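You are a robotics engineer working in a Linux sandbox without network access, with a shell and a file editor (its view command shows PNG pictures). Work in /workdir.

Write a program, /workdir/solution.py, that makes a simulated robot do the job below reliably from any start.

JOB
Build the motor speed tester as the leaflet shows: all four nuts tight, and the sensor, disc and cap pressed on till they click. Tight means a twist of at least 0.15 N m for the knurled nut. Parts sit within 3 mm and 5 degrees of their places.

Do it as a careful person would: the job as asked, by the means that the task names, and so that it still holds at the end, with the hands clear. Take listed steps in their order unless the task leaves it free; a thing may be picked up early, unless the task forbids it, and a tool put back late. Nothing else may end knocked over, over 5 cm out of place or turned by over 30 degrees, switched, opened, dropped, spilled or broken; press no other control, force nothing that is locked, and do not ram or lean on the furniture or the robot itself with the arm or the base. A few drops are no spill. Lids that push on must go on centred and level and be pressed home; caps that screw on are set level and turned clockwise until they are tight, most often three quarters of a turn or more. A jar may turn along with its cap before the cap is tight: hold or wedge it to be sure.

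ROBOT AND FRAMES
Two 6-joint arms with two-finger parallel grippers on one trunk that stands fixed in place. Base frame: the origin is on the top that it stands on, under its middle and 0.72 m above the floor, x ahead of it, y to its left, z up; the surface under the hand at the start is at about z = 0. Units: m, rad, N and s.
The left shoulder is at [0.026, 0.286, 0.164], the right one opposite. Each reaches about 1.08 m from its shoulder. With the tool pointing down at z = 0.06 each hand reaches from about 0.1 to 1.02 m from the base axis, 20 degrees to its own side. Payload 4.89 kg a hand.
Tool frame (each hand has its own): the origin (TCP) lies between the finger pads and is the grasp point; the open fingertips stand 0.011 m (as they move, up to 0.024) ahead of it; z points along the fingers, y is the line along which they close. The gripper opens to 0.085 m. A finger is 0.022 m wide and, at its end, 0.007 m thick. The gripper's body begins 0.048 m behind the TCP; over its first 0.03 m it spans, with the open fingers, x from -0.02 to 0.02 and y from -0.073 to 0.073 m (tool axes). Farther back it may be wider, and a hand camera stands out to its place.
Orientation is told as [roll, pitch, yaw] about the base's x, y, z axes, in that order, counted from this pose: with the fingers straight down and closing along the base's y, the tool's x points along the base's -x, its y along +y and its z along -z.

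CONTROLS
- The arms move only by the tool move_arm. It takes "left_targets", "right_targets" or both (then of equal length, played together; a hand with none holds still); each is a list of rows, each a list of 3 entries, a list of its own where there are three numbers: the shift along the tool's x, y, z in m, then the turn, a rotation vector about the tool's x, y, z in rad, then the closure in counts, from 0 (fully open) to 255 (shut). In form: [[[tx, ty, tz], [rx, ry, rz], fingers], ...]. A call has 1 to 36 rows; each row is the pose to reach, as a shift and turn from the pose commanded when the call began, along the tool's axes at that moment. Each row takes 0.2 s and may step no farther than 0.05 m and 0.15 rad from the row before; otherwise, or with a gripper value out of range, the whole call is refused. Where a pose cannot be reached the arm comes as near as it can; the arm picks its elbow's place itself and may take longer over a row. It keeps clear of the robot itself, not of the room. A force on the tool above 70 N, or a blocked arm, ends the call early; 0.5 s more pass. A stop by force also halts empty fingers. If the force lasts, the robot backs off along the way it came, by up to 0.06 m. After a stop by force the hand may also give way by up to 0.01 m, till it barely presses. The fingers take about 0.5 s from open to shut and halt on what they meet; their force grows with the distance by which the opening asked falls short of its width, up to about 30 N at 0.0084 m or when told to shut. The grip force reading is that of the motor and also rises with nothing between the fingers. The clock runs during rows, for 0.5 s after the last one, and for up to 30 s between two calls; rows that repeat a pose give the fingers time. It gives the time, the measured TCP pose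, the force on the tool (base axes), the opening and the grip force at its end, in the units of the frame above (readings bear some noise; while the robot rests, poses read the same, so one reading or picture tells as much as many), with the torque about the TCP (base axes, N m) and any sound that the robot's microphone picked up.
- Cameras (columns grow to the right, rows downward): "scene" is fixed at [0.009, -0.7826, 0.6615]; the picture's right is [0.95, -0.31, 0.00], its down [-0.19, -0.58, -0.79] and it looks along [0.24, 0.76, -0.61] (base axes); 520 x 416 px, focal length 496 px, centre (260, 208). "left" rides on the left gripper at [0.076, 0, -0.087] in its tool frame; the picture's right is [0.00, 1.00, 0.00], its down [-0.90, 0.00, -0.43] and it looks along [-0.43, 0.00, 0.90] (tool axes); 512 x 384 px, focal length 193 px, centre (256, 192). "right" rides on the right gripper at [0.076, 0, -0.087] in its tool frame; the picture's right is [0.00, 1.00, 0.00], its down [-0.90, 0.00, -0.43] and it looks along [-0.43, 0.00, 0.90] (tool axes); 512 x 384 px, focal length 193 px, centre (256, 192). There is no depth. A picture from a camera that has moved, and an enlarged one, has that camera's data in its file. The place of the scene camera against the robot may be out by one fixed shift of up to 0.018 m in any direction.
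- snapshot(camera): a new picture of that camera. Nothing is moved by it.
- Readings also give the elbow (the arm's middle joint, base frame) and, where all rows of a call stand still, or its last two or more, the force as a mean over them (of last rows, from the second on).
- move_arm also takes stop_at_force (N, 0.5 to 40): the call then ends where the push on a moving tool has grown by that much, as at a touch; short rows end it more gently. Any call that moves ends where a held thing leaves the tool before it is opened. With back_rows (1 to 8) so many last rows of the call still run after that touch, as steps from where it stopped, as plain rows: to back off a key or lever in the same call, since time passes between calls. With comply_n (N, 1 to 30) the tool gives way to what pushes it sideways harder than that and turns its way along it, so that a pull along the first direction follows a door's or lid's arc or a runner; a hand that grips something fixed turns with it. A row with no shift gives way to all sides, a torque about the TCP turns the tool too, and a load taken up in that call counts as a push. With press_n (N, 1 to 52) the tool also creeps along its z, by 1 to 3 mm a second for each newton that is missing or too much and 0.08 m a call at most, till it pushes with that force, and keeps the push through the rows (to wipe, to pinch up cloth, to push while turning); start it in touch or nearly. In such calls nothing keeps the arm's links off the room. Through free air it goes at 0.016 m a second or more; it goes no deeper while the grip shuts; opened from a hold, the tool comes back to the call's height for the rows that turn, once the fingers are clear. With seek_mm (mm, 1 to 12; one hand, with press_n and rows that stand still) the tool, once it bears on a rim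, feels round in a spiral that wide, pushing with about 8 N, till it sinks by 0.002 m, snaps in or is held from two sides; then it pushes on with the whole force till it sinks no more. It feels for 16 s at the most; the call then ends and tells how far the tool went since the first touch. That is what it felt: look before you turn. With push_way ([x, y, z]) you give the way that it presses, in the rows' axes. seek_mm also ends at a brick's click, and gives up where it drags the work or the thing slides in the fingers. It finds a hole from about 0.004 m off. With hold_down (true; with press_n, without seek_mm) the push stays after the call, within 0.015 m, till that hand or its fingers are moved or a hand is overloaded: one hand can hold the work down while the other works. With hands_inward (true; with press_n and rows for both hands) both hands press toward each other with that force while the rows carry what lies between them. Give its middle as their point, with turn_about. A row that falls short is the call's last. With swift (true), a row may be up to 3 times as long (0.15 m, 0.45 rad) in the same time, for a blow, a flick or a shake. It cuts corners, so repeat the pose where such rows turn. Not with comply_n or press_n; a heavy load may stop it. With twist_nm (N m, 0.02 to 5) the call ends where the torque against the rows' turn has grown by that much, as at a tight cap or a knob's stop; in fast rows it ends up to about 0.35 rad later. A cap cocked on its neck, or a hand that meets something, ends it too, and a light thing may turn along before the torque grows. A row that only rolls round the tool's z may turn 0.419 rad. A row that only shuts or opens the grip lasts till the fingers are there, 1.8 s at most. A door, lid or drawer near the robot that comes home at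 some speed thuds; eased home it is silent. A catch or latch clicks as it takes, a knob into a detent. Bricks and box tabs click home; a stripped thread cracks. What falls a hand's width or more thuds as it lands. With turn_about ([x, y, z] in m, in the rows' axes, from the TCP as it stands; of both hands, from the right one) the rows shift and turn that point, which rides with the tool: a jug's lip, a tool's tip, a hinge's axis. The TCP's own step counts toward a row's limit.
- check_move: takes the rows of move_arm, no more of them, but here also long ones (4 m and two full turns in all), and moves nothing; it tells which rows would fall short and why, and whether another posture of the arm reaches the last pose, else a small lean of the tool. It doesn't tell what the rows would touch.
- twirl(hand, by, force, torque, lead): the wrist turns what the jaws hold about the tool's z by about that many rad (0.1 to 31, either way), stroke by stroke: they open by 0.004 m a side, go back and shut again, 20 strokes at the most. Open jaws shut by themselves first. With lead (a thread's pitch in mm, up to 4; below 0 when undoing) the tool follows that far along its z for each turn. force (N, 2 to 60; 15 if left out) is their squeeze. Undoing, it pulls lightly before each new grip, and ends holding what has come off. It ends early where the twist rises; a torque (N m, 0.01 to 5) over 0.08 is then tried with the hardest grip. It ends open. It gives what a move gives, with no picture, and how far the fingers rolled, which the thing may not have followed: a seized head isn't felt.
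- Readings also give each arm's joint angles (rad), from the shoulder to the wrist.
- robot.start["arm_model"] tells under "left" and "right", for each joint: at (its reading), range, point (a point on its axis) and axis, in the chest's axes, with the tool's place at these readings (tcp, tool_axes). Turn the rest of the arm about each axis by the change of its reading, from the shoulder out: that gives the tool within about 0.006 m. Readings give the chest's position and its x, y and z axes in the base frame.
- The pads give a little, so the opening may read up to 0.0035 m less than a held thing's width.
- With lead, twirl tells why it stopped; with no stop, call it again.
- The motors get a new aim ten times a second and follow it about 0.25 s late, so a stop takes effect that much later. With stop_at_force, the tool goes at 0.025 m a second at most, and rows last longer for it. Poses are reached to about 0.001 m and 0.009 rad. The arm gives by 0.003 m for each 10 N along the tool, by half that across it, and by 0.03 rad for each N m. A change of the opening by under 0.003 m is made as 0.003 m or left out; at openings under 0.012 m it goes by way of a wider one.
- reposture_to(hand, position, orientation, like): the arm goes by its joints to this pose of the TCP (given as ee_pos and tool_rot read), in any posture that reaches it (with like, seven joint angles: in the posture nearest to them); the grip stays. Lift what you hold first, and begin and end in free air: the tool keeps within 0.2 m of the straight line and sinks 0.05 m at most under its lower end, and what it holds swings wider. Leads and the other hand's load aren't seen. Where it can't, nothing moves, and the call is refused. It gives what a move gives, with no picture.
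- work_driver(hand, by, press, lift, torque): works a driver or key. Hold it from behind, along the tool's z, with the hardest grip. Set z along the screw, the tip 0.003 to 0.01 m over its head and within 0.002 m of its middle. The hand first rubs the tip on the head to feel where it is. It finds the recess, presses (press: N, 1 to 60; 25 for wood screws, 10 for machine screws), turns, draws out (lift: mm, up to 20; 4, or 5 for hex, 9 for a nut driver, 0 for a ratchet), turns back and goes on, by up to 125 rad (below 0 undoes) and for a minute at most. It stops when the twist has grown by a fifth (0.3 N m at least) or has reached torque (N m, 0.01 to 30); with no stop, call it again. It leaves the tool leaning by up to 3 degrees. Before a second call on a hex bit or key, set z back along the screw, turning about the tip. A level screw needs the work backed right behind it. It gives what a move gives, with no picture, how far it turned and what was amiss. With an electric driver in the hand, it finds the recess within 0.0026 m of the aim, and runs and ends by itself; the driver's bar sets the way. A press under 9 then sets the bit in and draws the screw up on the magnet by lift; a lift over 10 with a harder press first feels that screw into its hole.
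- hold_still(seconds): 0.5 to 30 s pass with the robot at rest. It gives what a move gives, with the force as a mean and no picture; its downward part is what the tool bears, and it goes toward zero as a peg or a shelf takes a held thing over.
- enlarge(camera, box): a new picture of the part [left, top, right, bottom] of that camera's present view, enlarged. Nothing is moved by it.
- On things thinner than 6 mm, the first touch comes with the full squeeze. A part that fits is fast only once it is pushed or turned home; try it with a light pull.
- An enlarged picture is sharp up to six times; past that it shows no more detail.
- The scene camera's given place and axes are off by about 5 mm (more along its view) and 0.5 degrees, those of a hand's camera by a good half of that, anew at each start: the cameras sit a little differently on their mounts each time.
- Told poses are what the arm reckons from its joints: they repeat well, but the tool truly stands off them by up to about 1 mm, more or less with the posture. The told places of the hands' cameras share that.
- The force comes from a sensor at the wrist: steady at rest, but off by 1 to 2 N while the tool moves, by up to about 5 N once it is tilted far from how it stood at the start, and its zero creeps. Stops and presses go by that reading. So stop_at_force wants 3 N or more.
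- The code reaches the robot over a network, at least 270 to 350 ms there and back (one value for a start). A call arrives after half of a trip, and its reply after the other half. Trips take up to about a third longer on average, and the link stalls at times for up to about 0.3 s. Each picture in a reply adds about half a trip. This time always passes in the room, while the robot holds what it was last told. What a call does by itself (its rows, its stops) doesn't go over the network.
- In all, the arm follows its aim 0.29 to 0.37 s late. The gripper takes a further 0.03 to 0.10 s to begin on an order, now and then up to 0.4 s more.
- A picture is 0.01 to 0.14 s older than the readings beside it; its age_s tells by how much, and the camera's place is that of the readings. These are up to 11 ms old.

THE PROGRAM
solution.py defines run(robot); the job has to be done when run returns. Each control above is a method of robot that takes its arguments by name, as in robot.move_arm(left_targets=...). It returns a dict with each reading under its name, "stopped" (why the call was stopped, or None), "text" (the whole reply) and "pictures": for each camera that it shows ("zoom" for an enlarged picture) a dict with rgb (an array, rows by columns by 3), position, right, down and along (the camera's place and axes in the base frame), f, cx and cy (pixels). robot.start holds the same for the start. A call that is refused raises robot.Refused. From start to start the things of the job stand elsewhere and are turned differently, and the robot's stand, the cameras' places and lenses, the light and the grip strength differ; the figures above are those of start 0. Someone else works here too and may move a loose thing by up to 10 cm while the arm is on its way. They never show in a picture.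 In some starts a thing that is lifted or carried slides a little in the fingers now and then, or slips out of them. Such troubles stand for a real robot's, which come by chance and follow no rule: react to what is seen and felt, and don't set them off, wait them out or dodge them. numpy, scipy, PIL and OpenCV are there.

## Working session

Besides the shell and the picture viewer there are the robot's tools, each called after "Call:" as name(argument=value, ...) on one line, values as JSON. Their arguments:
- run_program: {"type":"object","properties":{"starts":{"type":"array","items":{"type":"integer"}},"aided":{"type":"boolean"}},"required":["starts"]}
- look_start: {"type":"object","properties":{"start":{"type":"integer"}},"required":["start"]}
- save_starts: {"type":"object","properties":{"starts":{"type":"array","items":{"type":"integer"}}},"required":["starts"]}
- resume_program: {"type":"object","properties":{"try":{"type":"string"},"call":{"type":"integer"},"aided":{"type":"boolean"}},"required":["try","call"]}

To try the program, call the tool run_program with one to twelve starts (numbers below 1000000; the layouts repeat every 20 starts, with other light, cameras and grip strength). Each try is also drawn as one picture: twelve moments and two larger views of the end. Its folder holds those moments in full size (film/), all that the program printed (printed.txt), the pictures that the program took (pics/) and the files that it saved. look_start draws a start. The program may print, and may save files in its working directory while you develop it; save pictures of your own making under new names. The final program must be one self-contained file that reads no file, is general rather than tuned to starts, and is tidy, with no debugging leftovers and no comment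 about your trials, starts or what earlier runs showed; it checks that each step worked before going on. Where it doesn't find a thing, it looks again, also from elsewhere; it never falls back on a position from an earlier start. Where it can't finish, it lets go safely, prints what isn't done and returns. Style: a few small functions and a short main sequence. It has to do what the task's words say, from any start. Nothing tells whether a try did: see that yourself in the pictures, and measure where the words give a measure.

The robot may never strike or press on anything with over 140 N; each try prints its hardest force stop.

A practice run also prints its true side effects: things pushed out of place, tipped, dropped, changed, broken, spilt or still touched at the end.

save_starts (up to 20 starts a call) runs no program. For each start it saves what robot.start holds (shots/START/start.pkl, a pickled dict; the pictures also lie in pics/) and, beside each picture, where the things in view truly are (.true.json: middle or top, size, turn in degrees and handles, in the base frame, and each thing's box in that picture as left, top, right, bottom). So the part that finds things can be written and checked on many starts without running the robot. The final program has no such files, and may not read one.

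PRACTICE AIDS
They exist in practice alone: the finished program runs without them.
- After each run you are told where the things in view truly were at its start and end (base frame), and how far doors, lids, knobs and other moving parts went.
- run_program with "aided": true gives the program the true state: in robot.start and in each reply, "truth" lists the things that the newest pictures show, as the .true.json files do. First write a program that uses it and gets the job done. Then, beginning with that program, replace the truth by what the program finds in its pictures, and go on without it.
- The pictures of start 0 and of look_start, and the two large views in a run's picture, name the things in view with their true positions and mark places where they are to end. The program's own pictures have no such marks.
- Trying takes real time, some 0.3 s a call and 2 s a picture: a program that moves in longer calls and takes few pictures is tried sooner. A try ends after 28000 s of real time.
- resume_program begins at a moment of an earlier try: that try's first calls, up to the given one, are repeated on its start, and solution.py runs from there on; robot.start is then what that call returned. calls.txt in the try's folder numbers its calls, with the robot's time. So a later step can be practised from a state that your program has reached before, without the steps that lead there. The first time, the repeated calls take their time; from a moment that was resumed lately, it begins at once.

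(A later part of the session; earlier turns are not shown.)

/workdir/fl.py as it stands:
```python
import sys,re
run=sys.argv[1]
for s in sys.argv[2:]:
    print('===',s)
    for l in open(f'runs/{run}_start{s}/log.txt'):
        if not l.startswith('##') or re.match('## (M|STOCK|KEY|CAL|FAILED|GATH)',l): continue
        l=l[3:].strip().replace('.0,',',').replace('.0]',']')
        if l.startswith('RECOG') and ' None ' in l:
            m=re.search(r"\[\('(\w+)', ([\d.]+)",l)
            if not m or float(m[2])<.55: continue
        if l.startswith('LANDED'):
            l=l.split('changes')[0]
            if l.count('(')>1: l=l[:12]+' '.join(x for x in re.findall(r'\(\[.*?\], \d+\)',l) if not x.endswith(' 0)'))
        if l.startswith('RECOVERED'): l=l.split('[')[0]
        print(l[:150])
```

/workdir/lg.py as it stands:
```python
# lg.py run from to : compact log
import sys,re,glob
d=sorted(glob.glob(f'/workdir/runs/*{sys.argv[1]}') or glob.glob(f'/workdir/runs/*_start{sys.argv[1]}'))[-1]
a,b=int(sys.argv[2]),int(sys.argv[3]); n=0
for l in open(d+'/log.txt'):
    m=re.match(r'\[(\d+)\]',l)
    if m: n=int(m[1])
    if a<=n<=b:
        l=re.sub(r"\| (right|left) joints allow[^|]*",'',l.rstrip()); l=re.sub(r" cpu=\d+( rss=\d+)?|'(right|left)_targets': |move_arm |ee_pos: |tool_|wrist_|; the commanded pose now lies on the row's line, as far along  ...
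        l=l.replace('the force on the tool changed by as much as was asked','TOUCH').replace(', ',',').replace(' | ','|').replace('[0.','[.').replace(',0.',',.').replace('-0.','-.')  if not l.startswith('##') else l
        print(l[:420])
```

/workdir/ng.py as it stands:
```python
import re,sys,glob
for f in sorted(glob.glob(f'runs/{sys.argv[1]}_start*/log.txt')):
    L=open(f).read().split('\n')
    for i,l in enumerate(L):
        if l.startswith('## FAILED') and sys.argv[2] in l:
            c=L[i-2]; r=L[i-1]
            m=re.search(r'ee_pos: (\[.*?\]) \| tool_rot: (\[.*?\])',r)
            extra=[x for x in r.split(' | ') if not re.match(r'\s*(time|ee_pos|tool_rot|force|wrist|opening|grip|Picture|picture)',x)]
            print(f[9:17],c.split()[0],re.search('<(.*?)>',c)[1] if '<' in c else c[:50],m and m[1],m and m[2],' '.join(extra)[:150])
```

```bash
cd /workdir && python3 fl.py 026 127 128 131 135 136 | grep -v -E "^(LEFT|CONFIRM|STEP)"; python3 ng.py 026 ""
```

```text
=== 127
FITTED post 0
FITTED post 0
SOUGHT post [1.2, 0.5, 11.7, 2, -0, -4.3]
FITTED post 0
DROPPED post 6/7 [0.34, -0.041, 0.242]
ERR post let fall
LANDED post ([0.305, 0.042, 0.012], 85)
RECOG 125 post [322, 26] <POST_DOWN [306.4, 44.5, 4] yaw103.6 tilt8.4 s0.96> [('POST_DOWN', 1.0), ('POST_DOWN', 0.96), ('POST_DOWN', 0.77)]
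PUT <POST_DOWN [300.4, 215, 0] yaw-0.1 tilt0.0 s0.00>
PUT <POST_DOWN [299.8, 214.8, 0] yaw0.2 tilt0.0 s0.00>
PUT <POST_DOWN [300.3, 215.4, 0] yaw-0.2 tilt0.0 s0.00>
ERR post something is in the fingers' way
LANDED post ([0.299, 0.216, 0.008], 90)
RECOG 199 post [342, 212] <POST_DOWN [299.4, 216.2, 0] yaw0.1 tilt0.0 s0.97> [('POST_DOWN', 1.0), ('POST_DOWN', 0.97), ('POST_DOWN', 0.63)]
PUT <post [450.1, 124.9, 0] yaw119.9 tilt0.0 s0.00>
FITTED post 2
FITTED top plate 0
ERR nut the nut is not on its seat
LANDED nut [
=== 128
DROPPED post 3/15 [0.342, -0.018, 0.242]
ERR post let fall
LANDED post ([0.321, -0.009, 0.018], 102)
RECOG 63 post [342, -5] <POST_DOWN [322.3, -7, 10.5] yaw72.7 tilt13.9 s0.96> [('POST_DOWN', 0.99), ('POST_DOWN', 0.96), ('POST_DOWN', 0.66)]
PUT <POST_DOWN [449.6, 55.4, 0] yaw89.8 tilt0.0 s0.00>
PUT <post [450.3, 84.9, 0] yaw120.0 tilt0.0 s0.00>
SOUGHT post [0.2, 0.6, 13.2, -2, -2, 0.6]
FITTED post 1
RECOG 121 post [315, 66] <post [357.8, 71.3, 7.7] yaw6.6 tilt0.0 s0.98> [('UP', 1.0), ('UP', 0.98), ('UP', 0.68)]
DROPPED post 10/15 [0.356, -0.164, 0.242]
ERR post let fall
LANDED post ([0.403, -0.205, 0.059], 180)
RECOG 158 post [334, 27] <POST_DOWN [375.7, -32.5, -6.7] yaw1.4 tilt8.8 s0.90> [('POST_DOWN', 0.9), ('POST_DOWN', 0.8), ('POST_DOWN', 0.64)]
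RECOG 160 post [378, 105] None [('UP', 0.68), ('POST_DOWN', 0.54), ('POST_DOWN', 0.49)]
RECOG 162 post [108, -333] None [('UP', 0.62), ('UP', 0.54), ('POST_DOWN', 0.46)]
RECOG 170 post [379, -176] None [('UP', 0.77), ('UP', 0.71), ('POST_DOWN', 0.55)]
RECOG 176 post [376, -76] None [('UP', 1.0), ('UP', 0.7), ('POST_DOWN', 0.65)]
RECOG 182 post [315, 66] None [('UP', 0.64), ('POST_DOWN', 0.61), ('POST_DOWN', 0.56)]
FITTED post 1
RECOG 206 post [376, -33] None [('POST_DOWN', 0.57), ('UP', 0.55), ('UP', 0.55)]
RECOG 216 post [359, 72] <post [352.8, 114.7, 7.6] yaw6.7 tilt0.0 s0.99> [('UP', 0.99), ('UP', 0.71), ('UP', 0.52)]
DROPPED post 2/6 [0.388, -0.005, 0.243]
ERR post let fall
LANDED post ([0.403, -0.205, 0.059], 180)
RECOG 247 post [332, 27] None [('POST_DOWN', 0.67), ('UP', 0.52), ('POST_DOWN', 0.37)]
RECOG 249 post [380, 105] None [('UP', 0.61), ('POST_DOWN', 0.54), ('POST_DOWN', 0.53)]
RECOG 253 post [379, -176] None [('UP', 1.0), ('UP', 0.71), ('POST_DOWN', 0.54)]
RECOG 263 post [376, -76] <post [356.2, -108, 13.1] yaw36.3 tilt0.0 s0.88> [('UP', 1.0), ('POST_DOWN', 1.0), ('UP', 0.88)]
FITTED post 1
RECOG 297 post [309, 110] <post [352.9, 114.3, 7.6] yaw7.4 tilt0.0 s0.97> [('UP', 1.0), ('UP', 0.97), ('POST_DOWN', 0.47)]
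ERR post the post does not sit well in the fingers
ERR post the part slipped out of the fingers
LANDED post ([0.484, -0.288, 0.008], 90) ([0.403, -0.205, 0.059], 180)
RECOG 342 post [598, -317] None [('POST_DOWN', 0.74), ('POST_DOWN', 0.73), ('UP', 0.54)]
RECOG 344 post [598, -385] None [('UP', 0.59), ('UP', 0.48), ('POST_DOWN', 0.44)]
RECOG 350 post [502, -297] <POST_DOWN [485.6, -288.2, 0] yaw1.6 tilt0.0 s1.00> [('POST_DOWN', 1.0), ('POST_DOWN', 1.0), ('POST_DOWN', 0.63)]
PUT <POST_DOWN [270, -200.2, 0] yaw119.8 tilt0.0 s0.00>
ERR post something is in the fingers' way
LANDED post ([0.27, -0.201, 0.008], 90) ([0.403, -0.205, 0.059], 180)
RECOG 395 post [282, -199] <POST_DOWN [270.7, -201.3, 0] yaw119.8 tilt0.0 s1.00> [('POST_DOWN', 1.0), ('POST_DOWN', 1.0), ('UP', 0.45)]
PUT <post [316.1, -289.6, 0] yaw-60.0 tilt0.0 s0.00>
SOUGHT post [-0.5, -0.9, 13.4, -0, 0, 2.8]
FITTED post 3
DROPPED top plate 4/7 [0.293, -0.129, 0.171]
ERR top plate let fall
LANDED top plate [([0.242, -0.117, 0.008], 0)] 
RECOG 467 top plate [270, -125] <top plate [242.7, -117.1, 0] yaw74.5 tilt0.0 s1.00> [('UP', 1.0), ('UP', 1.0)]
FITTED top plate 1
ERR nut the part slipped out of the fingers
LANDED nut [
=== 131
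ERR post the post does not sit well in the fingers
LANDED post ([0.228, -0.076, 0.184], 1)
ERR post the post does not sit well in the fingers
ERR post something lies under the post
LANDED post ([0.228, -0.077, 0.184], 1)
ERR post the post does not sit well in the fingers
LOST post
LANDED post ([0.228, -0.077, 0.184], 1)
ERR post the post does not sit well in the fingers
ERR post something lies under the post
LANDED post 
ERR post the post does not sit well in the fingers
LOST post
ERR post the part slipped out of the fingers
LANDED post ([0.578, 0.11, 0.011], 90)
RECOG 173 post [412, 64] <post [457.8, 64.2, 8] yaw0.1 tilt0.0 s1.00> [('UP', 1.0), ('UP', 1.0), ('UP', 0.62)]
FITTED post 2
FITTED post 0
ERR top plate the top plate is not on its seat
LANDED top plate [([0.19, -0.117, 0.104], 6)] 
ERR top plate no top plate is to be seen within reach
LANDED top plate [([0.19, -0.117, 0.104], 6)] 
ERR top plate no top plate is to be seen within reach
LANDED top plate [([0.19, -0.117, 0.104], 6)] 
ERR top plate no top plate is to be seen within reach
LOST top plate
=== 135
PUT <cap [254.9, -210.4, 0] yaw120.1 tilt0.0 s0.00>
SOUGHT post [-0.1, 0.4, 12, 2, -2, 1.3]
FITTED post 0
DROPPED post 10/11 [0.344, -0.212, 0.242]
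ERR post let fall
LANDED post 
RECOG 102 post [357, -175] None [('POST_DOWN', 0.58), ('UP', 0.55), ('POST_DOWN', 0.44)]
RECOG 104 post [318, -83] None [('POST_DOWN', 0.58), ('POST_DOWN', 0.52), ('UP', 0.46)]
RECOG 114 post [402, 22] <post [404.7, 65.4, 7.2] yaw-4.7 tilt0.0 s0.99> [('UP', 1.0), ('UP', 0.99), ('UP', 0.77)]
SOUGHT post [-1, -0.7, 15.3, 2, 0, 21.5]
SOUGHT post [-2.1, 1.3, 15.6, 4, 0.1, 14.8]
SOUGHT post [-3.1, 0.7, 1.7, 5, -2, 17.2]
FITTED post 1
RECOG 150 post [358, 26] <post [360.9, 69, 6.6] yaw-4.6 tilt0.0 s1.00> [('UP', 1.0), ('UP', 1.0), ('POST_DOWN', 0.53)]
DROPPED post 8/11 [0.33, -0.046, 0.243]
ERR post let fall
LANDED post ([0.331, 0.117, 0.008], 90)
RECOG 183 post [318, 82] <POST_DOWN [329.8, 117.9, 0] yaw88.6 tilt0.0 s0.97> [('POST_DOWN', 1.0), ('POST_DOWN', 0.97), ('POST_DOWN', 0.74)]
PUT <POST_DOWN [254.7, 29.9, 0] yaw89.9 tilt0.0 s0.00>
PUT <post [255.1, 60.1, 0] yaw60.0 tilt0.0 s0.00>
SOUGHT post [-1, 0.5, 13.8, 2, 3, 3.8]
FITTED post 1
RECOG 243 post [358, 24] None [('POST_DOWN', 0.69), ('POST_DOWN', 0.54), ('UP', 0.46)]
RECOG 283 post [106, -334] None [('UP', 0.55), ('POST_DOWN', 0.44), ('UP', 0.0)]
RECOG 285 post [598, -320] None [('POST_DOWN', 0.63), ('POST_DOWN', 0.56), ('UP', 0.38)]
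RECOG 287 post [356, -175] None [('POST_DOWN', 0.56), ('UP', 0.55), ('POST_DOWN', 0.46)]
RECOG 289 post [317, -82] None [('POST_DOWN', 0.6), ('UP', 0.57), ('POST_DOWN', 0.49)]
ERR post no post is to be seen within reach
LANDED post 
RECOG 315 post [598, -326] None [('POST_DOWN', 0.64), ('POST_DOWN', 0.54), ('UP', 0.45)]
RECOG 317 post [356, -175] None [('POST_DOWN', 0.55), ('POST_DOWN', 0.46), ('UP', 0.43)]
RECOG 323 post [318, -83] None [('POST_DOWN', 0.97), ('POST_DOWN', 0.5), ('POST_DOWN', 0.4)]
RECOG 335 post [358, 24] None [('POST_DOWN', 0.59), ('POST_DOWN', 0.56), ('UP', 0.45)]
ERR post no post is to be seen within reach
LANDED post 
RECOG 387 post [102, -168] None [('UP', 0.55), ('UP', 0.46), ('POST_DOWN', 0.44)]
RECOG 395 post [180, -394] None [('UP', 0.72), ('UP', 0.21), ('UP', 0.0)]
RECOG 397 post [566, 162] None [('POST_DOWN', 0.64), ('POST_DOWN', 0.44), ('UP', 0.34)]
RECOG 399 post [356, -175] None [('UP', 0.55), ('POST_DOWN', 0.44), ('POST_DOWN', 0.43)]
RECOG 401 post [318, -83] None [('POST_DOWN', 0.68), ('UP', 0.5), ('POST_DOWN', 0.47)]
RECOG 407 post [402, 20] None [('POST_DOWN', 0.6), ('POST_DOWN', 0.56), ('UP', 0.41)]
RECOG 413 post [358, 24] None [('POST_DOWN', 0.56), ('POST_DOWN', 0.56), ('UP', 0.48)]
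RECOG 419 post [406, 64] None [('POST_DOWN', 0.57), ('UP', 0.5), ('UP', 0.48)]
RECOG 431 post [338, -188] None [('POST_DOWN', 0.6), ('UP', 0.57), ('POST_DOWN', 0.49)]
ERR post no post is to be seen within reach
LANDED post 
RECOG 475 post [184, -390] None [('UP', 0.73), ('UP', 0.24), ('UP', 0.0)]
RECOG 477 post [356, -175] None [('POST_DOWN', 0.55), ('UP', 0.54), ('POST_DOWN', 0.46)]
RECOG 483 post [318, -83] None [('POST_DOWN', 1.0), ('POST_DOWN', 0.52), ('POST_DOWN', 0.47)]
RECOG 489 post [402, 20] None [('POST_DOWN', 0.57), ('POST_DOWN', 0.5), ('UP', 0.43)]
RECOG 499 post [358, 24] None [('POST_DOWN', 0.95), ('POST_DOWN', 0.61), ('POST_DOWN', 0.54)]
RECOG 533 post [420, -440] None [('UP', 0.75), ('UP', 0.64), ('POST_DOWN', 0.53)]
ERR post no post is to be seen within reach
LOST post
LANDED top plate [([0.475, -0.114, 0.02], 0)] 
FITTED top plate 1
PUT <nut [225.3, -15.5, 0] yaw30.0 tilt0.0 s0.00>
DROPPED nut 8/16 [0.332, -0.13, 0.177]
ERR nut let fall
LANDED nut [
=== 136
FITTED post 0
SOUGHT post [-0.3, -0.1, 11.5, -4, -7, -2.1]
FITTED post 0
DROPPED post 2/6 [0.293, 0.014, 0.243]
ERR post let fall
ERR post there is no clear way for the hand
LANDED post ([0.332, 0.177, 0.008], 90)
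RECOG 107 post [356, 159] <POST_DOWN [331.7, 177.2, 0] yaw163.3 tilt0.0 s1.00> [('POST_DOWN', 1.0), ('POST_DOWN', 1.0), ('POST_DOWN', 0.71)]
RECOG 113 post [304, 197] <POST_DOWN [331.8, 177.5, 0] yaw163.3 tilt0.0 s0.99> [('POST_DOWN', 1.0), ('POST_DOWN', 0.99), ('POST_DOWN', 0.76)]
RECOG 115 post [366, 97] None [('UP', 0.61), ('UP', 0.5), ('POST_DOWN', 0.46)]
RECOG 117 post [213, -133] None [('UP', 0.86), ('POST_DOWN', 0.56), ('POST_DOWN', 0.55)]
RECOG 129 post [337, 65] <post [303.6, 116.7, 7.9] yaw78.2 tilt0.0 s1.00> [('UP', 1.0), ('UP', 1.0), ('POST_DOWN', 0.53)]
FITTED post 2
PUT <POST_DOWN [480.4, 300.4, 0] yaw-179.9 tilt0.0 s0.00>
PUT <post [435.1, 300, 0] yaw29.9 tilt0.0 s0.00>
SOUGHT post [0.8, 0.9, 25.7, -12.1, -8.9, 1.7]
FITTED post 0
FITTED top plate 0
ERR nut the nut is not on its seat
LANDED nut [
start120 time:     time: 162.8 | ee_pos: [0.1646, 0.0416, 0.2424] None None ## DROPPED post 7/7 [0.165, 0.042, 0.242]
start120 time:     time: 320.0 | ee_pos: [0.1684, 0.2097, 0.2423] None None ## DROPPED post 6/9 [0.168, 0.21, 0.242]
start120 [280] recognise/picture/look None None ## RECOG 280 post [153.0, 173.0] None [('UP', 0.67), ('UP', 0.54), ('POST_DOWN', 0.49)]
start120 [360] recognise/picture/look None None ## RECOG 360 post [196.0, 42.0] None [('UP', 1.0), ('UP', 0.55), ('POST_DOWN', 0.34)]
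start120 [434] recognise/picture/look None None ## RECOG 434 post [324.0, 170.0] None [('POST_DOWN', 0.54), ('POST_DOWN', 0.49), ('UP', 0.41)]
start120 time:     time: 1181.3 | ee_pos: [0.2127, 0.0556, 0.1777 None None ## DROPPED nut 6/6 [0.213, 0.056, 0.178]
start122 time:     time: 208.4 | ee_pos: [0.2877, 0.0529, 0.2421] None None ## DROPPED post 5/14 [0.288, 0.053, 0.242]
start122 [142] grasp/spot/look None None ## M grasp [142] <POST_DOWN [345.4, 8.7, -1.6] yaw-29.0 tilt1.3 s0.14> d [3.0, -5.0, 0.0] [-0.0, 0.0, 0.9]
start122 time:     time: 534.3 | ee_pos: [0.2836, -0.059, 0.1784] None None ## DROPPED nut 3/8 [0.284, -0.059, 0.178]
start123 time:     time: 207.4 | ee_pos: [0.2941, -0.0102, 0.2421 None None ## DROPPED post 2/8 [0.294, -0.01, 0.242]
start123 time:     time: 346.7 | ee_pos: [0.1344, -0.1035, 0.1703 None None ## DROPPED top plate 8/11 [0.134, -0.104, 0.17]
start123 [202] recognise/picture/look None None ## RECOG 202 top plate [204.0, -178.0] None [('UP', 0.3)]
start123 [238] recognise/picture/look None None ## RECOG 238 top plate [610.0, -496.0] None [('UP', 0.32)]
start123 [275] recognise/picture/look None None ## RECOG 275 top plate [618.0, -494.0] None [('UP', 0.41)]
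start124 time:     time: 175.5 | ee_pos: [0.2964, -0.0665, 0.2418 None None ## DROPPED post 5/12 [0.296, -0.066, 0.242]
start124 time:     time: 476.2 | ee_pos: [0.2505, -0.0833, 0.1698 None None ## DROPPED top plate 9/17 [0.25, -0.083, 0.17]
start124 time:     time: 591.4 | ee_pos: [0.2556, -0.1162, 0.1779 None None ## DROPPED nut 9/13 [0.256, -0.116, 0.178]
start125 time:     time: 237.3 | ee_pos: [0.3862, 0.5448, 0.2422] None None ## DROPPED post 4/12 [0.386, 0.545, 0.242]
start125 time:     time: 359.7 | ee_pos: [0.352, 0.6516, 0.2423]  None None ## DROPPED post 1/12 [0.352, 0.652, 0.242]
start125 time:     time: 512.6 | ee_pos: [0.365, 0.5456, 0.2423]  None None ## DROPPED post 9/12 [0.365, 0.546, 0.242]
start125 time:     time: 712.0 | ee_pos: [0.3318, 0.5065, 0.1783] None None ## DROPPED nut 2/8 [0.332, 0.506, 0.178]
start127 time:     time: 214.6 | ee_pos: [0.3402, -0.041, 0.242]  None None ## DROPPED post 6/7 [0.34, -0.041, 0.242]
start127 [173] pick/grasp/straight [0.3157, 0.2184, 0.0241] [-0.103, 0.918, -0.08] right joints allow a turn about the tool's z of: [2.443, -3.491] stopped in row 2 (right hand): the force on the tool changed by as much as was asked;
start127 [273] inspect/spot/look None None ## M inspect [273] <nut [385.3, -201.5, 112.0] yaw88.0 tilt0.0 s0.40> d [0.9, -1.0, 0.0] [0.0, 0.0, -0.0]
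start128 time:     time: 89.2 | ee_pos: [0.342, -0.0185, 0.2419]  None None ## DROPPED post 3/15 [0.342, -0.018, 0.242]
start128 time:     time: 295.8 | ee_pos: [0.3559, -0.1643, 0.2415 None None ## DROPPED post 10/15 [0.356, -0.164, 0.242]
start128 time:     time: 477.2 | ee_pos: [0.3881, -0.0051, 0.2427 None None ## DROPPED post 2/6 [0.388, -0.005, 0.243]
start128 ## post [348.5, -45.3, 150.2] yaw-90.1 tilt0.2 s0.33 None None ## M measure_held [308] <post [350.6, -48.4, 147.8] yaw-87.3 tilt0.2 s0.19> d [-0.1, -1.7, -2.5] [0.0, -0.0, 0.6]
start128 [316] go/_trav/travel [0.5419, -0.3427, 0.2801] [0.004, 0.183, -0.004] right joints allow a turn about the tool's z of: [3.142, -2.967] heard: thud stopped in row 9 (right hand): the held thing left the tool; the commande
start128 [369] pick/grasp/straight [0.2635, -0.1879, 0.025] [0.084, 0.85, 2.152] right joints allow a turn about the tool's z of: [4.014, -1.92] stopped in row 2 (right hand): the force on the tool changed by as much as was asked; 
start128 time:     time: 934.9 | ee_pos: [0.2933, -0.1289, 0.1709 None None ## DROPPED top plate 4/7 [0.293, -0.129, 0.171]
start128 [495] fetch/pick/straight [0.1722, 0.0389, 0.1082] [0.002, 0.002, 1.042] right joints allow a turn about the tool's z of: [2.967, -2.967] stopped in row 3 (right hand): the held thing left the tool; the commanded pose is no
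start131 ## post [272.9, -90.9, 149.9] yaw90.2 tilt0.1 s0.32 None None ## M measure_held [39] <post [270.8, -92.9, 152.4] yaw86.5 tilt0.1 s0.32> d [-0.0, 0.9, 2.5] [0.0, 0.0, -1.6]
start131 ## post [272.7, -93.3, 150.5] yaw90.3 tilt0.0 s0.32 None None ## M measure_held [57] <post [270.3, -93.7, 151.1] yaw87.8 tilt0.0 s0.27> d [-0.0, 0.9, 0.6] [0.0, 0.0, -0.4]
start131 [74] put_down/put_down/straight [0.2857, 0.0556, 0.1105] [0.003, 0.0, 1.045] right joints allow a turn about the tool's z of: [3.142, -2.793] stopped in row 2 (right hand): the force on the tool changed by as much as was asked;
start131 ## post [270.6, -92.1, 149.9] yaw85.8 tilt0.2 s0.39 None None ## M measure_held [92] <post [270.5, -93.1, 151.2] yaw85.7 tilt0.2 s0.39> d [-0.1, 0.9, 1.3] [-0.0, -0.0, -2.5]
start131 ## post [270.8, -141.7, 150.2] yaw89.7 tilt0.2 s0.30 None None ## M measure_held [108] <post [268.5, -142.7, 151.6] yaw85.7 tilt0.2 s0.39> d [-0.1, 0.9, 1.4] [0.0, -0.0, -2.3]
start131 [125] put_down/put_down/straight [0.2855, 0.0558, 0.1098] [0.0, 0.0, 1.047] right joints allow a turn about the tool's z of: [3.142, -2.793] stopped in row 2 (right hand): the force on the tool changed by as much as was asked;
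start131 ## post [268.5, -141.8, 149.7] yaw85.7 tilt0.2 s0.39 None None ## M measure_held [143] <post [268.4, -143.0, 151.2] yaw85.9 tilt0.2 s0.39> d [0.0, 0.9, 1.5] [-0.0, -0.0, -2.1]
start131 [147] go/_trav/travel [0.5489, 0.1703, 0.2807] [0.002, 0.178, 0.005] right joints allow a turn about the tool's z of: [2.269, -3.665] heard: thud stopped in row 7 (right hand): the held thing left the tool; the commande
start131 [231] inspect/spot/look None None ## M inspect [231] <top plate [186.4, -115.8, 93.6] yaw178.4 tilt0.0 s0.51> d [3.9, 0.2, -10.4] [0.0, 0.0, 0.3]
start131 [277] recognise/picture/look None None ## RECOG 277 top plate [504.0, 78.0] None []
start131 [323] recognise/picture/look None None ## RECOG 323 top plate [642.0, -338.0] None []
start131 [369] recognise/picture/look None None ## RECOG 369 top plate [484.0, -392.0] None [('UP', 0.33)]
start135 time:     time: 188.6 | ee_pos: [0.3445, -0.2116, 0.2425 None None ## DROPPED post 10/11 [0.344, -0.212, 0.242]
start135 time:     time: 377.2 | ee_pos: [0.3302, -0.0456, 0.2427 None None ## DROPPED post 8/11 [0.33, -0.046, 0.243]
start135 [289] recognise/picture/look None None ## RECOG 289 post [317.0, -82.0] None [('POST_DOWN', 0.6), ('UP', 0.57), ('POST_DOWN', 0.49)]
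start135 [365] recognise/picture/look None None ## RECOG 365 post [188.0, -86.0] None [('POST_DOWN', 0.49), ('POST_DOWN', 0.49), ('UP', 0.34)]
start135 [443] recognise/picture/look None None ## RECOG 443 post [336.0, 198.0] None [('POST_DOWN', 0.5), ('UP', 0.43), ('POST_DOWN', 0.43)]
start135 [533] recognise/picture/look None None ## RECOG 533 post [420.0, -440.0] None [('UP', 0.75), ('UP', 0.64), ('POST_DOWN', 0.53)]
start135 time:     time: 1274.8 | ee_pos: [0.3324, -0.1297, 0.177 None None ## DROPPED nut 8/16 [0.332, -0.13, 0.177]
start136 time:     time: 180.5 | ee_pos: [0.2934, 0.0138, 0.2431] None None ## DROPPED post 2/6 [0.293, 0.014, 0.243]
start136 time:     time: 187.6 | ee_pos: [0.3273, 0.1699, 0.2795] None None [83] snapshot {'camera': 'right'} <take_stock/look_round/look> cpu=24 rss=234
start136 [239] inspect/spot/look None None ## M inspect [239] <nut [228.8, -168.6, 112.0] yaw72.0 tilt0.0 s0.40> d [1.2, -1.2, 0.0] [0.0, 0.0, -0.0]
```

```bash
cd /workdir && python3 lg.py 026_start131 26 41 | cut -c1-260; python3 lg.py 026_start128 296 309 | cut -c1-260; cat see2.py; python3 see2.py 4 026_start131:39 026_start131:57 026_start131:143 026_start128:308
```

```text
[26] enlarge {camera: right,box: [172,5,321,208]} <find_base/calibrate_on/look>
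## M calibrate [18] <base [191.1, -110.6, 1.1] yaw178.0 tilt0.5 s0.88> d [0.2, -1.1, 1.1] [-0.5, 0.0, -0.3]
## M calibrate [20] <base [193.8, -117.2, 1.1] yaw178.0 tilt0.5 s0.94> d [-2.7, 5.3, 1.1] [-0.1, 0.4, -0.3]
## M calibrate [22] <base [190.1, -111.2, 1.0] yaw178.0 tilt0.5 s0.92> d [1.2, -0.5, 1.0] [-0.5, -0.0, -0.3]
## M calibrate [24] <base [192.2, -111.5, 1.8] yaw178.0 tilt0.6 s0.89> d [-1.0, -0.3, 1.8] [-0.6, 0.1, -0.3]
## M calibrate [26] <base [186.6, -115.4, 1.3] yaw178.0 tilt0.2 s0.86> d [4.6, 3.7, 1.3] [0.0, -0.2, -0.3]
## CAL <base [190.3, -115.3, 0.0] yaw178.1 tilt0.0 s0.00> [-0.4, -2.3, 0.3, 4.3, -4.7, -3.1]
## STOCK peg b(434,88)0.70 top p(412,-70)0.74 nut(176,208)0.94 nut(226,16)0.93 nut(312,178)0.90 nut(292,-12)0.89 motor(478,-270)0.60 senso(368,-286)0.67 disc(266,-270)0.63 cap(566,-368)0.85
## STEP 1 post after call 26 t 60.5
[27] {16 rows last [.1721,-.3221,.0758] [-.0,-.0,1.833] 0} <go/_trav/travel>
    time: 72.2|[.4544,.108,.1724]|rot: [.004,.0,.782]|force: [.0,-.3,-1.0]|torque: [.03,-.01,.0]|opening: 0.0852|grip_force: 0.1 
[28] enlarge {camera: right,box: [205,74,306,177]} <inspect/spot/look>
## M inspect [28] <post [413.7, 64.1, 8.0] yaw-0.0 tilt0.0 s1.00> d [1.7, -1.9, 0.0] [0.0, 0.0, -0.0]
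[29] {10 rows last [.0599,-.0025,-.0473] [-.0,-.001,.785] 186} <go/_trav/travel>
    time: 76.2|[.414,.0637,.2208]|rot: [.003,-.003,.004]|force: [.5,.3,-.7]|torque: [-.02,.09,-.01]|opening: 0.0228|grip_force: 0.0 
[30] {3 rows last [.0001,.0,.0752] [.0,.001,-.0] 186} <pick/grasp/straight>
    time: 77.8|[.4139,.0639,.145]|rot: [.0,.0,-.004]|force: [.8,.3,-.7]|torque: [-.05,.13,.01]|opening: 0.0228|grip_force: 0.0 
[31] enlarge {camera: right,box: [213,177,299,241]} <grasp/spot/look>
## M grasp [31] <post [413.8, 63.9, 8.0] yaw-0.2 tilt0.0 s1.00> d [0.1, -0.2, 0.0] [0.0, 0.0, -0.2]
[32] {2 rows last [-.0001,-.0002,.01] [-.0,.0,.003] 186} <pick/grasp/straight>
    time: 79.7|[.4141,.0641,.1349]|rot: [.0,.0,-.006]|force: [-.5,.2,-.4]|torque: [-.02,-.06,.0]|opening: 0.0228|grip_force: 0.1 
[33] {2 rows last [.0,-.0,.035] [.0,.0,-.0] 186,stop_at_force: 6} <pick/grasp/straight>
    time: 82.3|[.4143,.0641,.0997]|rot: [.0,.0,-.006]|force: [.4,.1,-.3]|torque: [.0,.07,.01]|opening: 0.0228|grip_force: 0.0 
[34] {2 rows last [-.0,.0,-.0] [-.0,-.0,-.0] 255} <pick/grasp/set_fingers>
    time: 83.8|[.4143,.064,.0997]|rot: [.0,.0,-.006]|force: [.3,.1,-.3]|mean force: [.3,.06,-.22]|torque: [-.03,.06,.01]|opening: 0.0151|grip_force: 30.6 
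[35] {2 rows last [-.0,.0,-.025] [.0,-.0,-.0] 255,stop_at_force: 15} <fetch/pick/straight>
    time: 86.0|[.414,.0639,.1246]|rot: [.0,.0,-.006]|force: [.9,-1.0,-1.1]|torque: [.15,.15,-.02]|opening: 0.0148|grip_force: 30.5 
[36] {3 rows last [.0,.0,-.0551] [-.0,-.0,-.0] 255} <fetch/pick/straight>
    time: 87.6|[.414,.0638,.1803]|rot: [.0,.0,-.006]|force: [.0,-.3,-.6]|torque: [.05,.03,.0]|opening: 0.0148|grip_force: 30.2 
[37] {15 rows last [.1422,-.1571,-.0617] [-.0,.0,-1.541] 255} <go/_trav/travel>
    time: 91.8|[.2717,-.0927,.2416]|rot: [.0,-.002,1.538]|force: [.6,.4,-.8]|torque: [-.05,.11,-.01]|opening: 0.0148|grip_force: 30.6 
[38] enlarge {camera: right,box: [235,100,423,186]} <follow_tester/spot/look>
## M follow_tester [38] <base [190.2, -115.3, 0.0] yaw178.1 tilt0.0 s0.80> d [0.1, -0.0, 0.0] [0.0, 0.0, 0.0]
[39] enlarge {camera: right,box: [213,216,298,280]} <line_up/measure_held/look>
## M measure_held [39] <post [272.9, -90.9, 149.9] yaw90.2 tilt0.1 s0.32> d [2.1, -1.2, 0.0] [0.0, 0.0, 2.0]
## M measure_held [39] <post [270.8, -92.9, 152.4] yaw86.5 tilt0.1 s0.32> d [-0.0, 0.9, 2.5] [0.0, 0.0, -1.6]
## FAILED the post does not sit well in the fingers
## ERR post the post does not sit well in the fingers
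[40] {3 rows last [-.0,.0,-.04] [.0,-.0,-.0] 255,stop_at_force: 12} <get_ready/back_off/straight>
    time: 95.9|[.2713,-.0929,.2816]|rot: [.0,-.002,1.538]|force: [.4,.1,-.8]|torque: [.0,.06,-.03]|opening: 0.0148|grip_force: 31.2 
[41] {13 rows last [-.2592,-.0466,.001] [-.138,.143,1.533] 255} <go/_trav/travel>
    time: 99.6|[.3262,.165,.2806]|rot: [-.002,.18,.002]|force: [.1,-1.0,-1.3]|torque: [.13,.03,-.02]|opening: 0.0148|grip_force: 30.9 
[296] {3 rows last [-.0,-.08,-.0] [.0,-.0,-.0] 186} <go/_trav/travel>
    time: 614.3|[.4229,.1276,.173]|rot: [.002,-.002,.784]|force: [-.3,.0,.1]|torque: [-.03,-.04,-.01]|opening: 0.0232|grip_force: 0.0 
[297] enlarge {camera: right,box: [264,83,349,162]} <recognise/picture/look>
## RECOG 297 post [309.0, 110.0] <post [352.9, 114.3, 7.6] yaw7.4 tilt0.0 s0.97> [(UP, 1.0), (UP, 0.97), (POST_DOWN, 0.47)]
[298] {11 rows last [.0591,.0397,-.0467] [.0,.0,-.915] 168} <go/_trav/travel>
    time: 618.4|[.3528,.1145,.2194]|rot: [-.002,-.002,1.696]|force: [.4,-.6,.0]|torque: [.08,.06,-.01]|opening: 0.0291|grip_force: 0.1 
[299] {3 rows last [.0,.0,.075] [-.0,.0,-.0] 168} <pick/grasp/straight>
    time: 620.0|[.3529,.1137,.1448]|rot: [.0,-.002,1.703]|force: [.4,.2,.2]|torque: [-.03,.07,-.01]|opening: 0.0291|grip_force: 0.0 
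[300] enlarge {camera: right,box: [212,176,297,240]} <grasp/spot/look>
## M grasp [300] <post [352.8, 113.9, 7.6] yaw7.2 tilt0.0 s1.00> d [-0.1, -0.4, 0.0] [0.0, 0.0, -0.2]
[301] {2 rows last [.0003,.0001,.01] [.0,.0,.004] 168} <pick/grasp/straight>
    time: 621.9|[.3528,.114,.1352]|rot: [-.002,-.002,1.695]|force: [-.6,-.2,.8]|torque: [.01,-.08,.0]|opening: 0.0291|grip_force: 0.0 
[302] {2 rows last [.0,.0,.0351] [-.0,.0,-.0] 168,stop_at_force: 6} <pick/grasp/straight>
    time: 624.5|[.3525,.1135,.0999]|rot: [-.002,-.003,1.695]|force: [-.3,-.4,-.1]|torque: [.04,-.04,.01]|opening: 0.0291|grip_force: 0.0 
[303] {2 rows last [-.0,.0,-.0] [-.0,-.0,-.0] 255} <pick/grasp/set_fingers>
    time: 626.1|[.3524,.1134,.0999]|rot: [-.002,-.003,1.695]|force: [-.3,-.2,.1]|mean force: [-.21,-.3,.11]|torque: [.0,.0,.0]|opening: 0.0152|grip_force: 30.7 
[304] {2 rows last [-.0,-.0,-.025] [.0,-.0,-.0] 255,stop_at_force: 15} <fetch/pick/straight>
    time: 628.2|[.353,.1141,.1246]|rot: [-.002,-.003,1.695]|force: [-.2,-.9,-.1]|torque: [.11,-.02,-.02]|opening: 0.0149|grip_force: 30.7 
[305] {3 rows last [.0,.0,-.055] [-.0,.0,-.0] 255} <fetch/pick/straight>
    time: 629.7|[.3526,.1138,.1797]|rot: [.002,.002,1.695]|force: [.4,-.5,-.6]|torque: [.06,.06,-.01]|opening: 0.0149|grip_force: 31.0 
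[306] {16 rows last [.1592,.0231,-.0625] [.0,-.0,1.665] 255} <go/_trav/travel>
    time: 634.0|[.35,-.0465,.2425]|rot: [-.002,-.002,.037]|force: [.6,.3,-.5]|torque: [-.05,.09,-.02]|opening: 0.0149|grip_force: 30.5 
[307] enlarge {camera: right,box: [103,132,275,221]} <follow_tester/spot/look>
## M follow_tester [307] <base [377.8, -126.1, 0.0] yaw91.8 tilt0.0 s0.91> d [0.2, -0.2, 0.0] [0.0, 0.0, 0.0]
[308] enlarge {camera: right,box: [211,216,297,280]} <line_up/measure_held/look>
## M measure_held [308] <post [348.5, -45.3, 150.2] yaw-90.1 tilt0.2 s0.33> d [-2.1, 1.5, 0.0] [-0.0, -0.0, -2.3]
## M measure_held [308] <post [350.6, -48.4, 147.8] yaw-87.3 tilt0.2 s0.19> d [-0.1, -1.7, -2.5] [0.0, -0.0, 0.6]
## FAILED the post does not sit well in the fingers
## ERR post the post does not sit well in the fingers
[309] {2 rows last [-.0,-.0,-.04] [-.0,-.0,-.0] 255,stop_at_force: 12} <get_ready/back_off/straight>
    time: 637.9|[.3498,-.047,.2825]|rot: [-.002,-.002,.038]|force: [.2,-.7,-.9]|torque: [.09,.04,-.02]|opening: 0.0149|grip_force: 30.6 
# see2.py ncols run:n run:n ...
from lib import *
ims=[]; C={}
for a in sys.argv[2:]:
    r,n=a.split(':'); raw=n[-1]=='r'; n=int(n.rstrip('r'))
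    if r not in C: C[r]=runpics(r),runfits(r)
    P,F=C[r]; fs=[] if raw else [f for f in F if n in f['n']]
    v=runview(P[n],fs[0]['mount'] if fs else np.zeros(6)); im=decode(P[n])['rgb'][...,::-1].copy()
    for f in fs:
        t=Thing(SH[f['name']],f['pose']); vis=v.visible(t,[Thing(SH[o],p) for o,p in f['others'] if o in SH])
        for (x,y),s in zip(v.pixels(moved(t.pose,t.shape.edges)),vis):
            if s: cv2.circle(im,(int(x*8-4),int(y*8-4)),10,(255,0,255) if t.shape.upright is not CAP else (0,255,0),-1,cv2.LINE_AA,3)
    cv2.putText(im,a,(3,14),0,.5,(0,255,255)); ims.append(im)
tile(ims,int(sys.argv[1]))
```

View /workdir/pics/g.png

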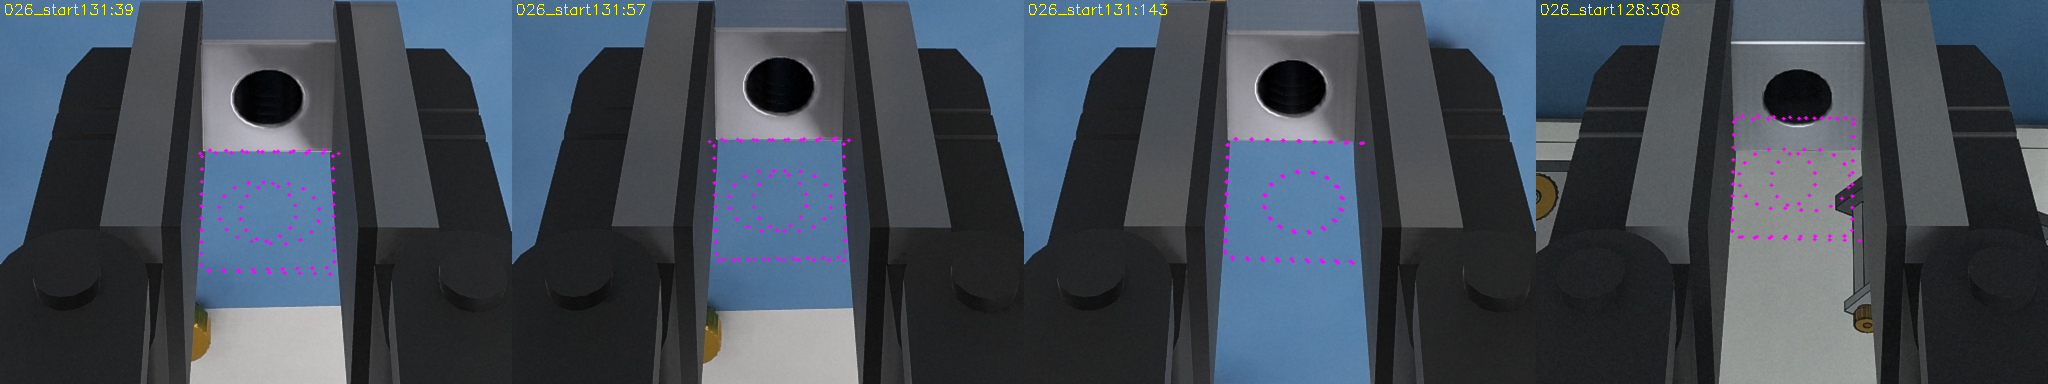

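```bash
cd /workdir && python3 see2.py 4 026_start120:99r 026_start120:278r 026_start120:356r 026_start120:358r 026_start120:360r 026_start135:102r 026_start135:431r 026_start135:287r; python3 lg.py 026_start135 115 135 | cut -c1-220 | grep -v "^\[.*enlarge"
```

```text
[115] {10 rows last [.0595,.0404,-.0463] [.0,-.0,.866] 168} <go/_trav/travel>
    time: 271.5|[.4052,.065,.2193]|rot: [.002,-.004,-.082]|force: [.0,.2,-.4]|torque: [-.04,.0,.01]|opening: 0.0292|grip_force: 0.0 
[116] {3 rows last [.0001,.0,.075] [.0,.0,-.0] 168} <pick/grasp/straight>
    time: 273.1|[.4042,.0653,.1445]|rot: [.0,-.004,-.08]|force: [-.3,-.1,.5]|torque: [-.01,-.05,.02]|opening: 0.0292|grip_force: 0.0 
## M grasp [117] <post [404.6, 65.4, 7.2] yaw-4.8 tilt0.0 s1.00> d [-0.1, -0.0, 0.0] [0.0, 0.0, -0.1]
[118] {2 rows last [.0,-.0,.01] [-.0,.0,.002] 168} <pick/grasp/straight>
    time: 274.9|[.4043,.0652,.1344]|rot: [.0,-.004,-.08]|force: [-1.1,-.5,.1]|torque: [.06,-.16,.02]|opening: 0.0292|grip_force: 0.0 
[119] {2 rows last [-.0,.0,.035] [-.0,.0,.0] 168,stop_at_force: 6} <pick/grasp/straight>
    time: 277.5|[.4045,.0654,.0995]|rot: [.0,-.004,-.08]|force: [-.3,-.2,-.4]|torque: [-.01,-.06,.02]|opening: 0.0292|grip_force: 0.2 
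[120] {2 rows last [-.0,.0,-.0] [-.0,.0,-.0] 255} <pick/grasp/set_fingers>
    time: 279.1|[.4044,.0655,.0996]|rot: [.0,-.004,-.08]|force: [-.4,-.3,-.5]|mean force: [-.35,-.29,-.14]|torque: [-.03,-.09,.01]|opening: 0.0147|grip_force: 31.6 
[121] {2 rows last [-.0,.0,-.025] [.0,.0,.0] 255,stop_at_force: 15} <fetch/pick/straight>
    time: 281.2|[.404,.0655,.1245]|rot: [.0,-.004,-.08]|force: [-.2,.0,-1.5]|torque: [-.02,-.04,-.01]|opening: 0.0147|grip_force: 32.3 
[122] {3 rows last [-.0001,-.0,-.055] [.0,.0,.0] 255} <fetch/pick/straight>
    time: 282.8|[.4044,.0653,.1795]|rot: [.0,-.004,-.08]|force: [-.4,-.4,-1.0]|torque: [.02,-.06,.0]|opening: 0.0147|grip_force: 31.9 
[123] {10 rows last [.0357,-.2815,-.063] [-.0,.001,-.487] 255} <go/_trav/travel>
    time: 285.9|[.3457,-.212,.2424]|rot: [-.002,.002,.405]|force: [-.8,.6,-.5]|torque: [-.1,-.11,.01]|opening: 0.0147|grip_force: 32.2 
## M follow_tester [124] <base [337.3, -129.1, 0.0] yaw113.2 tilt0.0 s0.95> d [-0.4, 0.1, 0.0] [0.0, 0.0, -0.0]
## M measure_held [125] <post [345.3, -212.1, 150.0] yaw23.1 tilt0.2 s0.94> d [-0.5, 0.3, 0.0] [-0.0, -0.0, -0.1]
[126] {2 rows last [-.0003,-.0006,.0251] [-.0,-.0,-.001] 255} <line_up/line_up/straight>
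    time: 288.3|[.3465,-.2125,.2179]|rot: [-.002,.0,.405]|force: [-1.1,-.1,-.3]|torque: [-.01,-.16,.02]|opening: 0.0147|grip_force: 31.7 
[127] {4 rows last [-.0,.0001,.1155] [.0,.0,-.0] 255,stop_at_force: 8} <fit/lower/straight>
    time: 293.4|[.3464,-.2127,.122]|rot: [-.002,.0,.405]|force: [-.8,-1.0,.4]|torque: [.09,-.07,.01]|opening: 0.0152|grip_force: 31.4|stopped in row 3: TOUCH
## LEFT post [0.2, -0.4, 15.6, -2.0, -0.0, -0.5]
[128] {4 rows last [-.0,-.0,-.0] [-.0,-.0,-.0] 255,press_n: 15,push_way: [np.float64(0.0),np.float64(0.0019999986666669333),np.float64(0.9999980000006667)],seek_mm: 4} <fit/lower/press>
    time: 310.9|[.3456,-.2138,.1217]|rot: [.002,.0,.427]|force: [-4.7,9.8,6.2]|mean force: [-2.22,-1.08,6.88]|torque: [.35,-.01,.02]|opening: 0.0152|grip_force: 31.8|the right tool went since the first touch: [-.0008,-.0
## SOUGHT post [-1.0, -0.7, 15.3, 2.0, 0.0, 21.5]
## M measure_held [129] <post [343.5, -213.6, 29.3] yaw24.0 tilt0.1 s0.82> d [-1.6, 0.6, 0.0] [-0.0, 0.0, -0.4]
[130] {2 rows last [-.0,-.0,.0193] [-.0,.0,-.0] 255,stop_at_force: 8} <fit/lower/straight>
    time: 312.7|[.3455,-.2136,.1218]|rot: [.004,.0,.427]|force: [-.6,.1,1.2]|torque: [.07,-.06,.01]|opening: 0.0152|grip_force: 32.7|stopped in row 1: TOUCH
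## LEFT post [-2.6, 0.2, 15.5, 4.0, 0.1, 14.8]
[131] {4 rows last [.0,-.0,-.0] [-.0,.0,.0] 255,press_n: 15,push_way: [np.float64(0.0),np.float64(-.003999989333341867),np.float64(0.9999920000106666)],seek_mm: 4} <fit/lower/press>
    time: 318.1|[.3456,-.2124,.1219]|rot: [.004,.0,.427]|force: [-.8,-.7,.8]|mean force: [-2.3,-.78,6.79]|torque: [-.03,-.04,.01]|opening: 0.0152|grip_force: 31.9|the right tool went since the first touch: [.0,.0009,.000
## SOUGHT post [-2.1, 1.3, 15.6, 4.0, 0.1, 14.8]
## M measure_held [132] <post [343.8, -212.6, 29.5] yaw24.6 tilt0.2 s0.97> d [0.1, -0.7, 0.0] [-0.0, 0.0, 0.6]
[133] {2 rows last [.0,-.0001,.0195] [-.0,.0,.0] 255,stop_at_force: 8} <fit/lower/straight>
    time: 319.9|[.3456,-.2124,.1218]|rot: [.004,.0,.427]|force: [-.8,-.2,1.2]|torque: [-.05,-.1,.01]|opening: 0.0152|grip_force: 31.6|stopped in row 1: TOUCH
## LEFT post [-1.9, 0.7, 15.4, 4.0, 0.0, 25.1]
[134] {4 rows last [.0,.0,-.0] [-.0,.0,.0] 255,press_n: 15,push_way: [np.float64(0.0),np.float64(-.003999989333341867),np.float64(0.9999920000106666)],seek_mm: 4} <fit/lower/press>
    time: 333.2|[.3444,-.213,.1081]|rot: [.005,-.002,.419]|force: [-.5,-1.1,1.4]|mean force: [-.32,-.71,7.25]|torque: [.03,-.04,.02]|opening: 0.0152|grip_force: 32.0|the right tool went since the first touch: [-.0012,-.0
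## SOUGHT post [-3.1, 0.7, 1.7, 5.0, -2.0, 17.2]
[135] {2 rows last [.0,-.0,.0057] [-.0,.0,-.0] 255,stop_at_force: 8} <fit/lower/straight>
    time: 334.5|[.3445,-.213,.1081]|rot: [.005,-.003,.419]|force: [-.4,-.8,.7]|torque: [.06,-.08,.03]|opening: 0.0152|grip_force: 32.5|stopped in row 2: TOUCH
## LEFT post [-2.9, 0.7, 1.7, 5.0, -3.0, 17.2]
```

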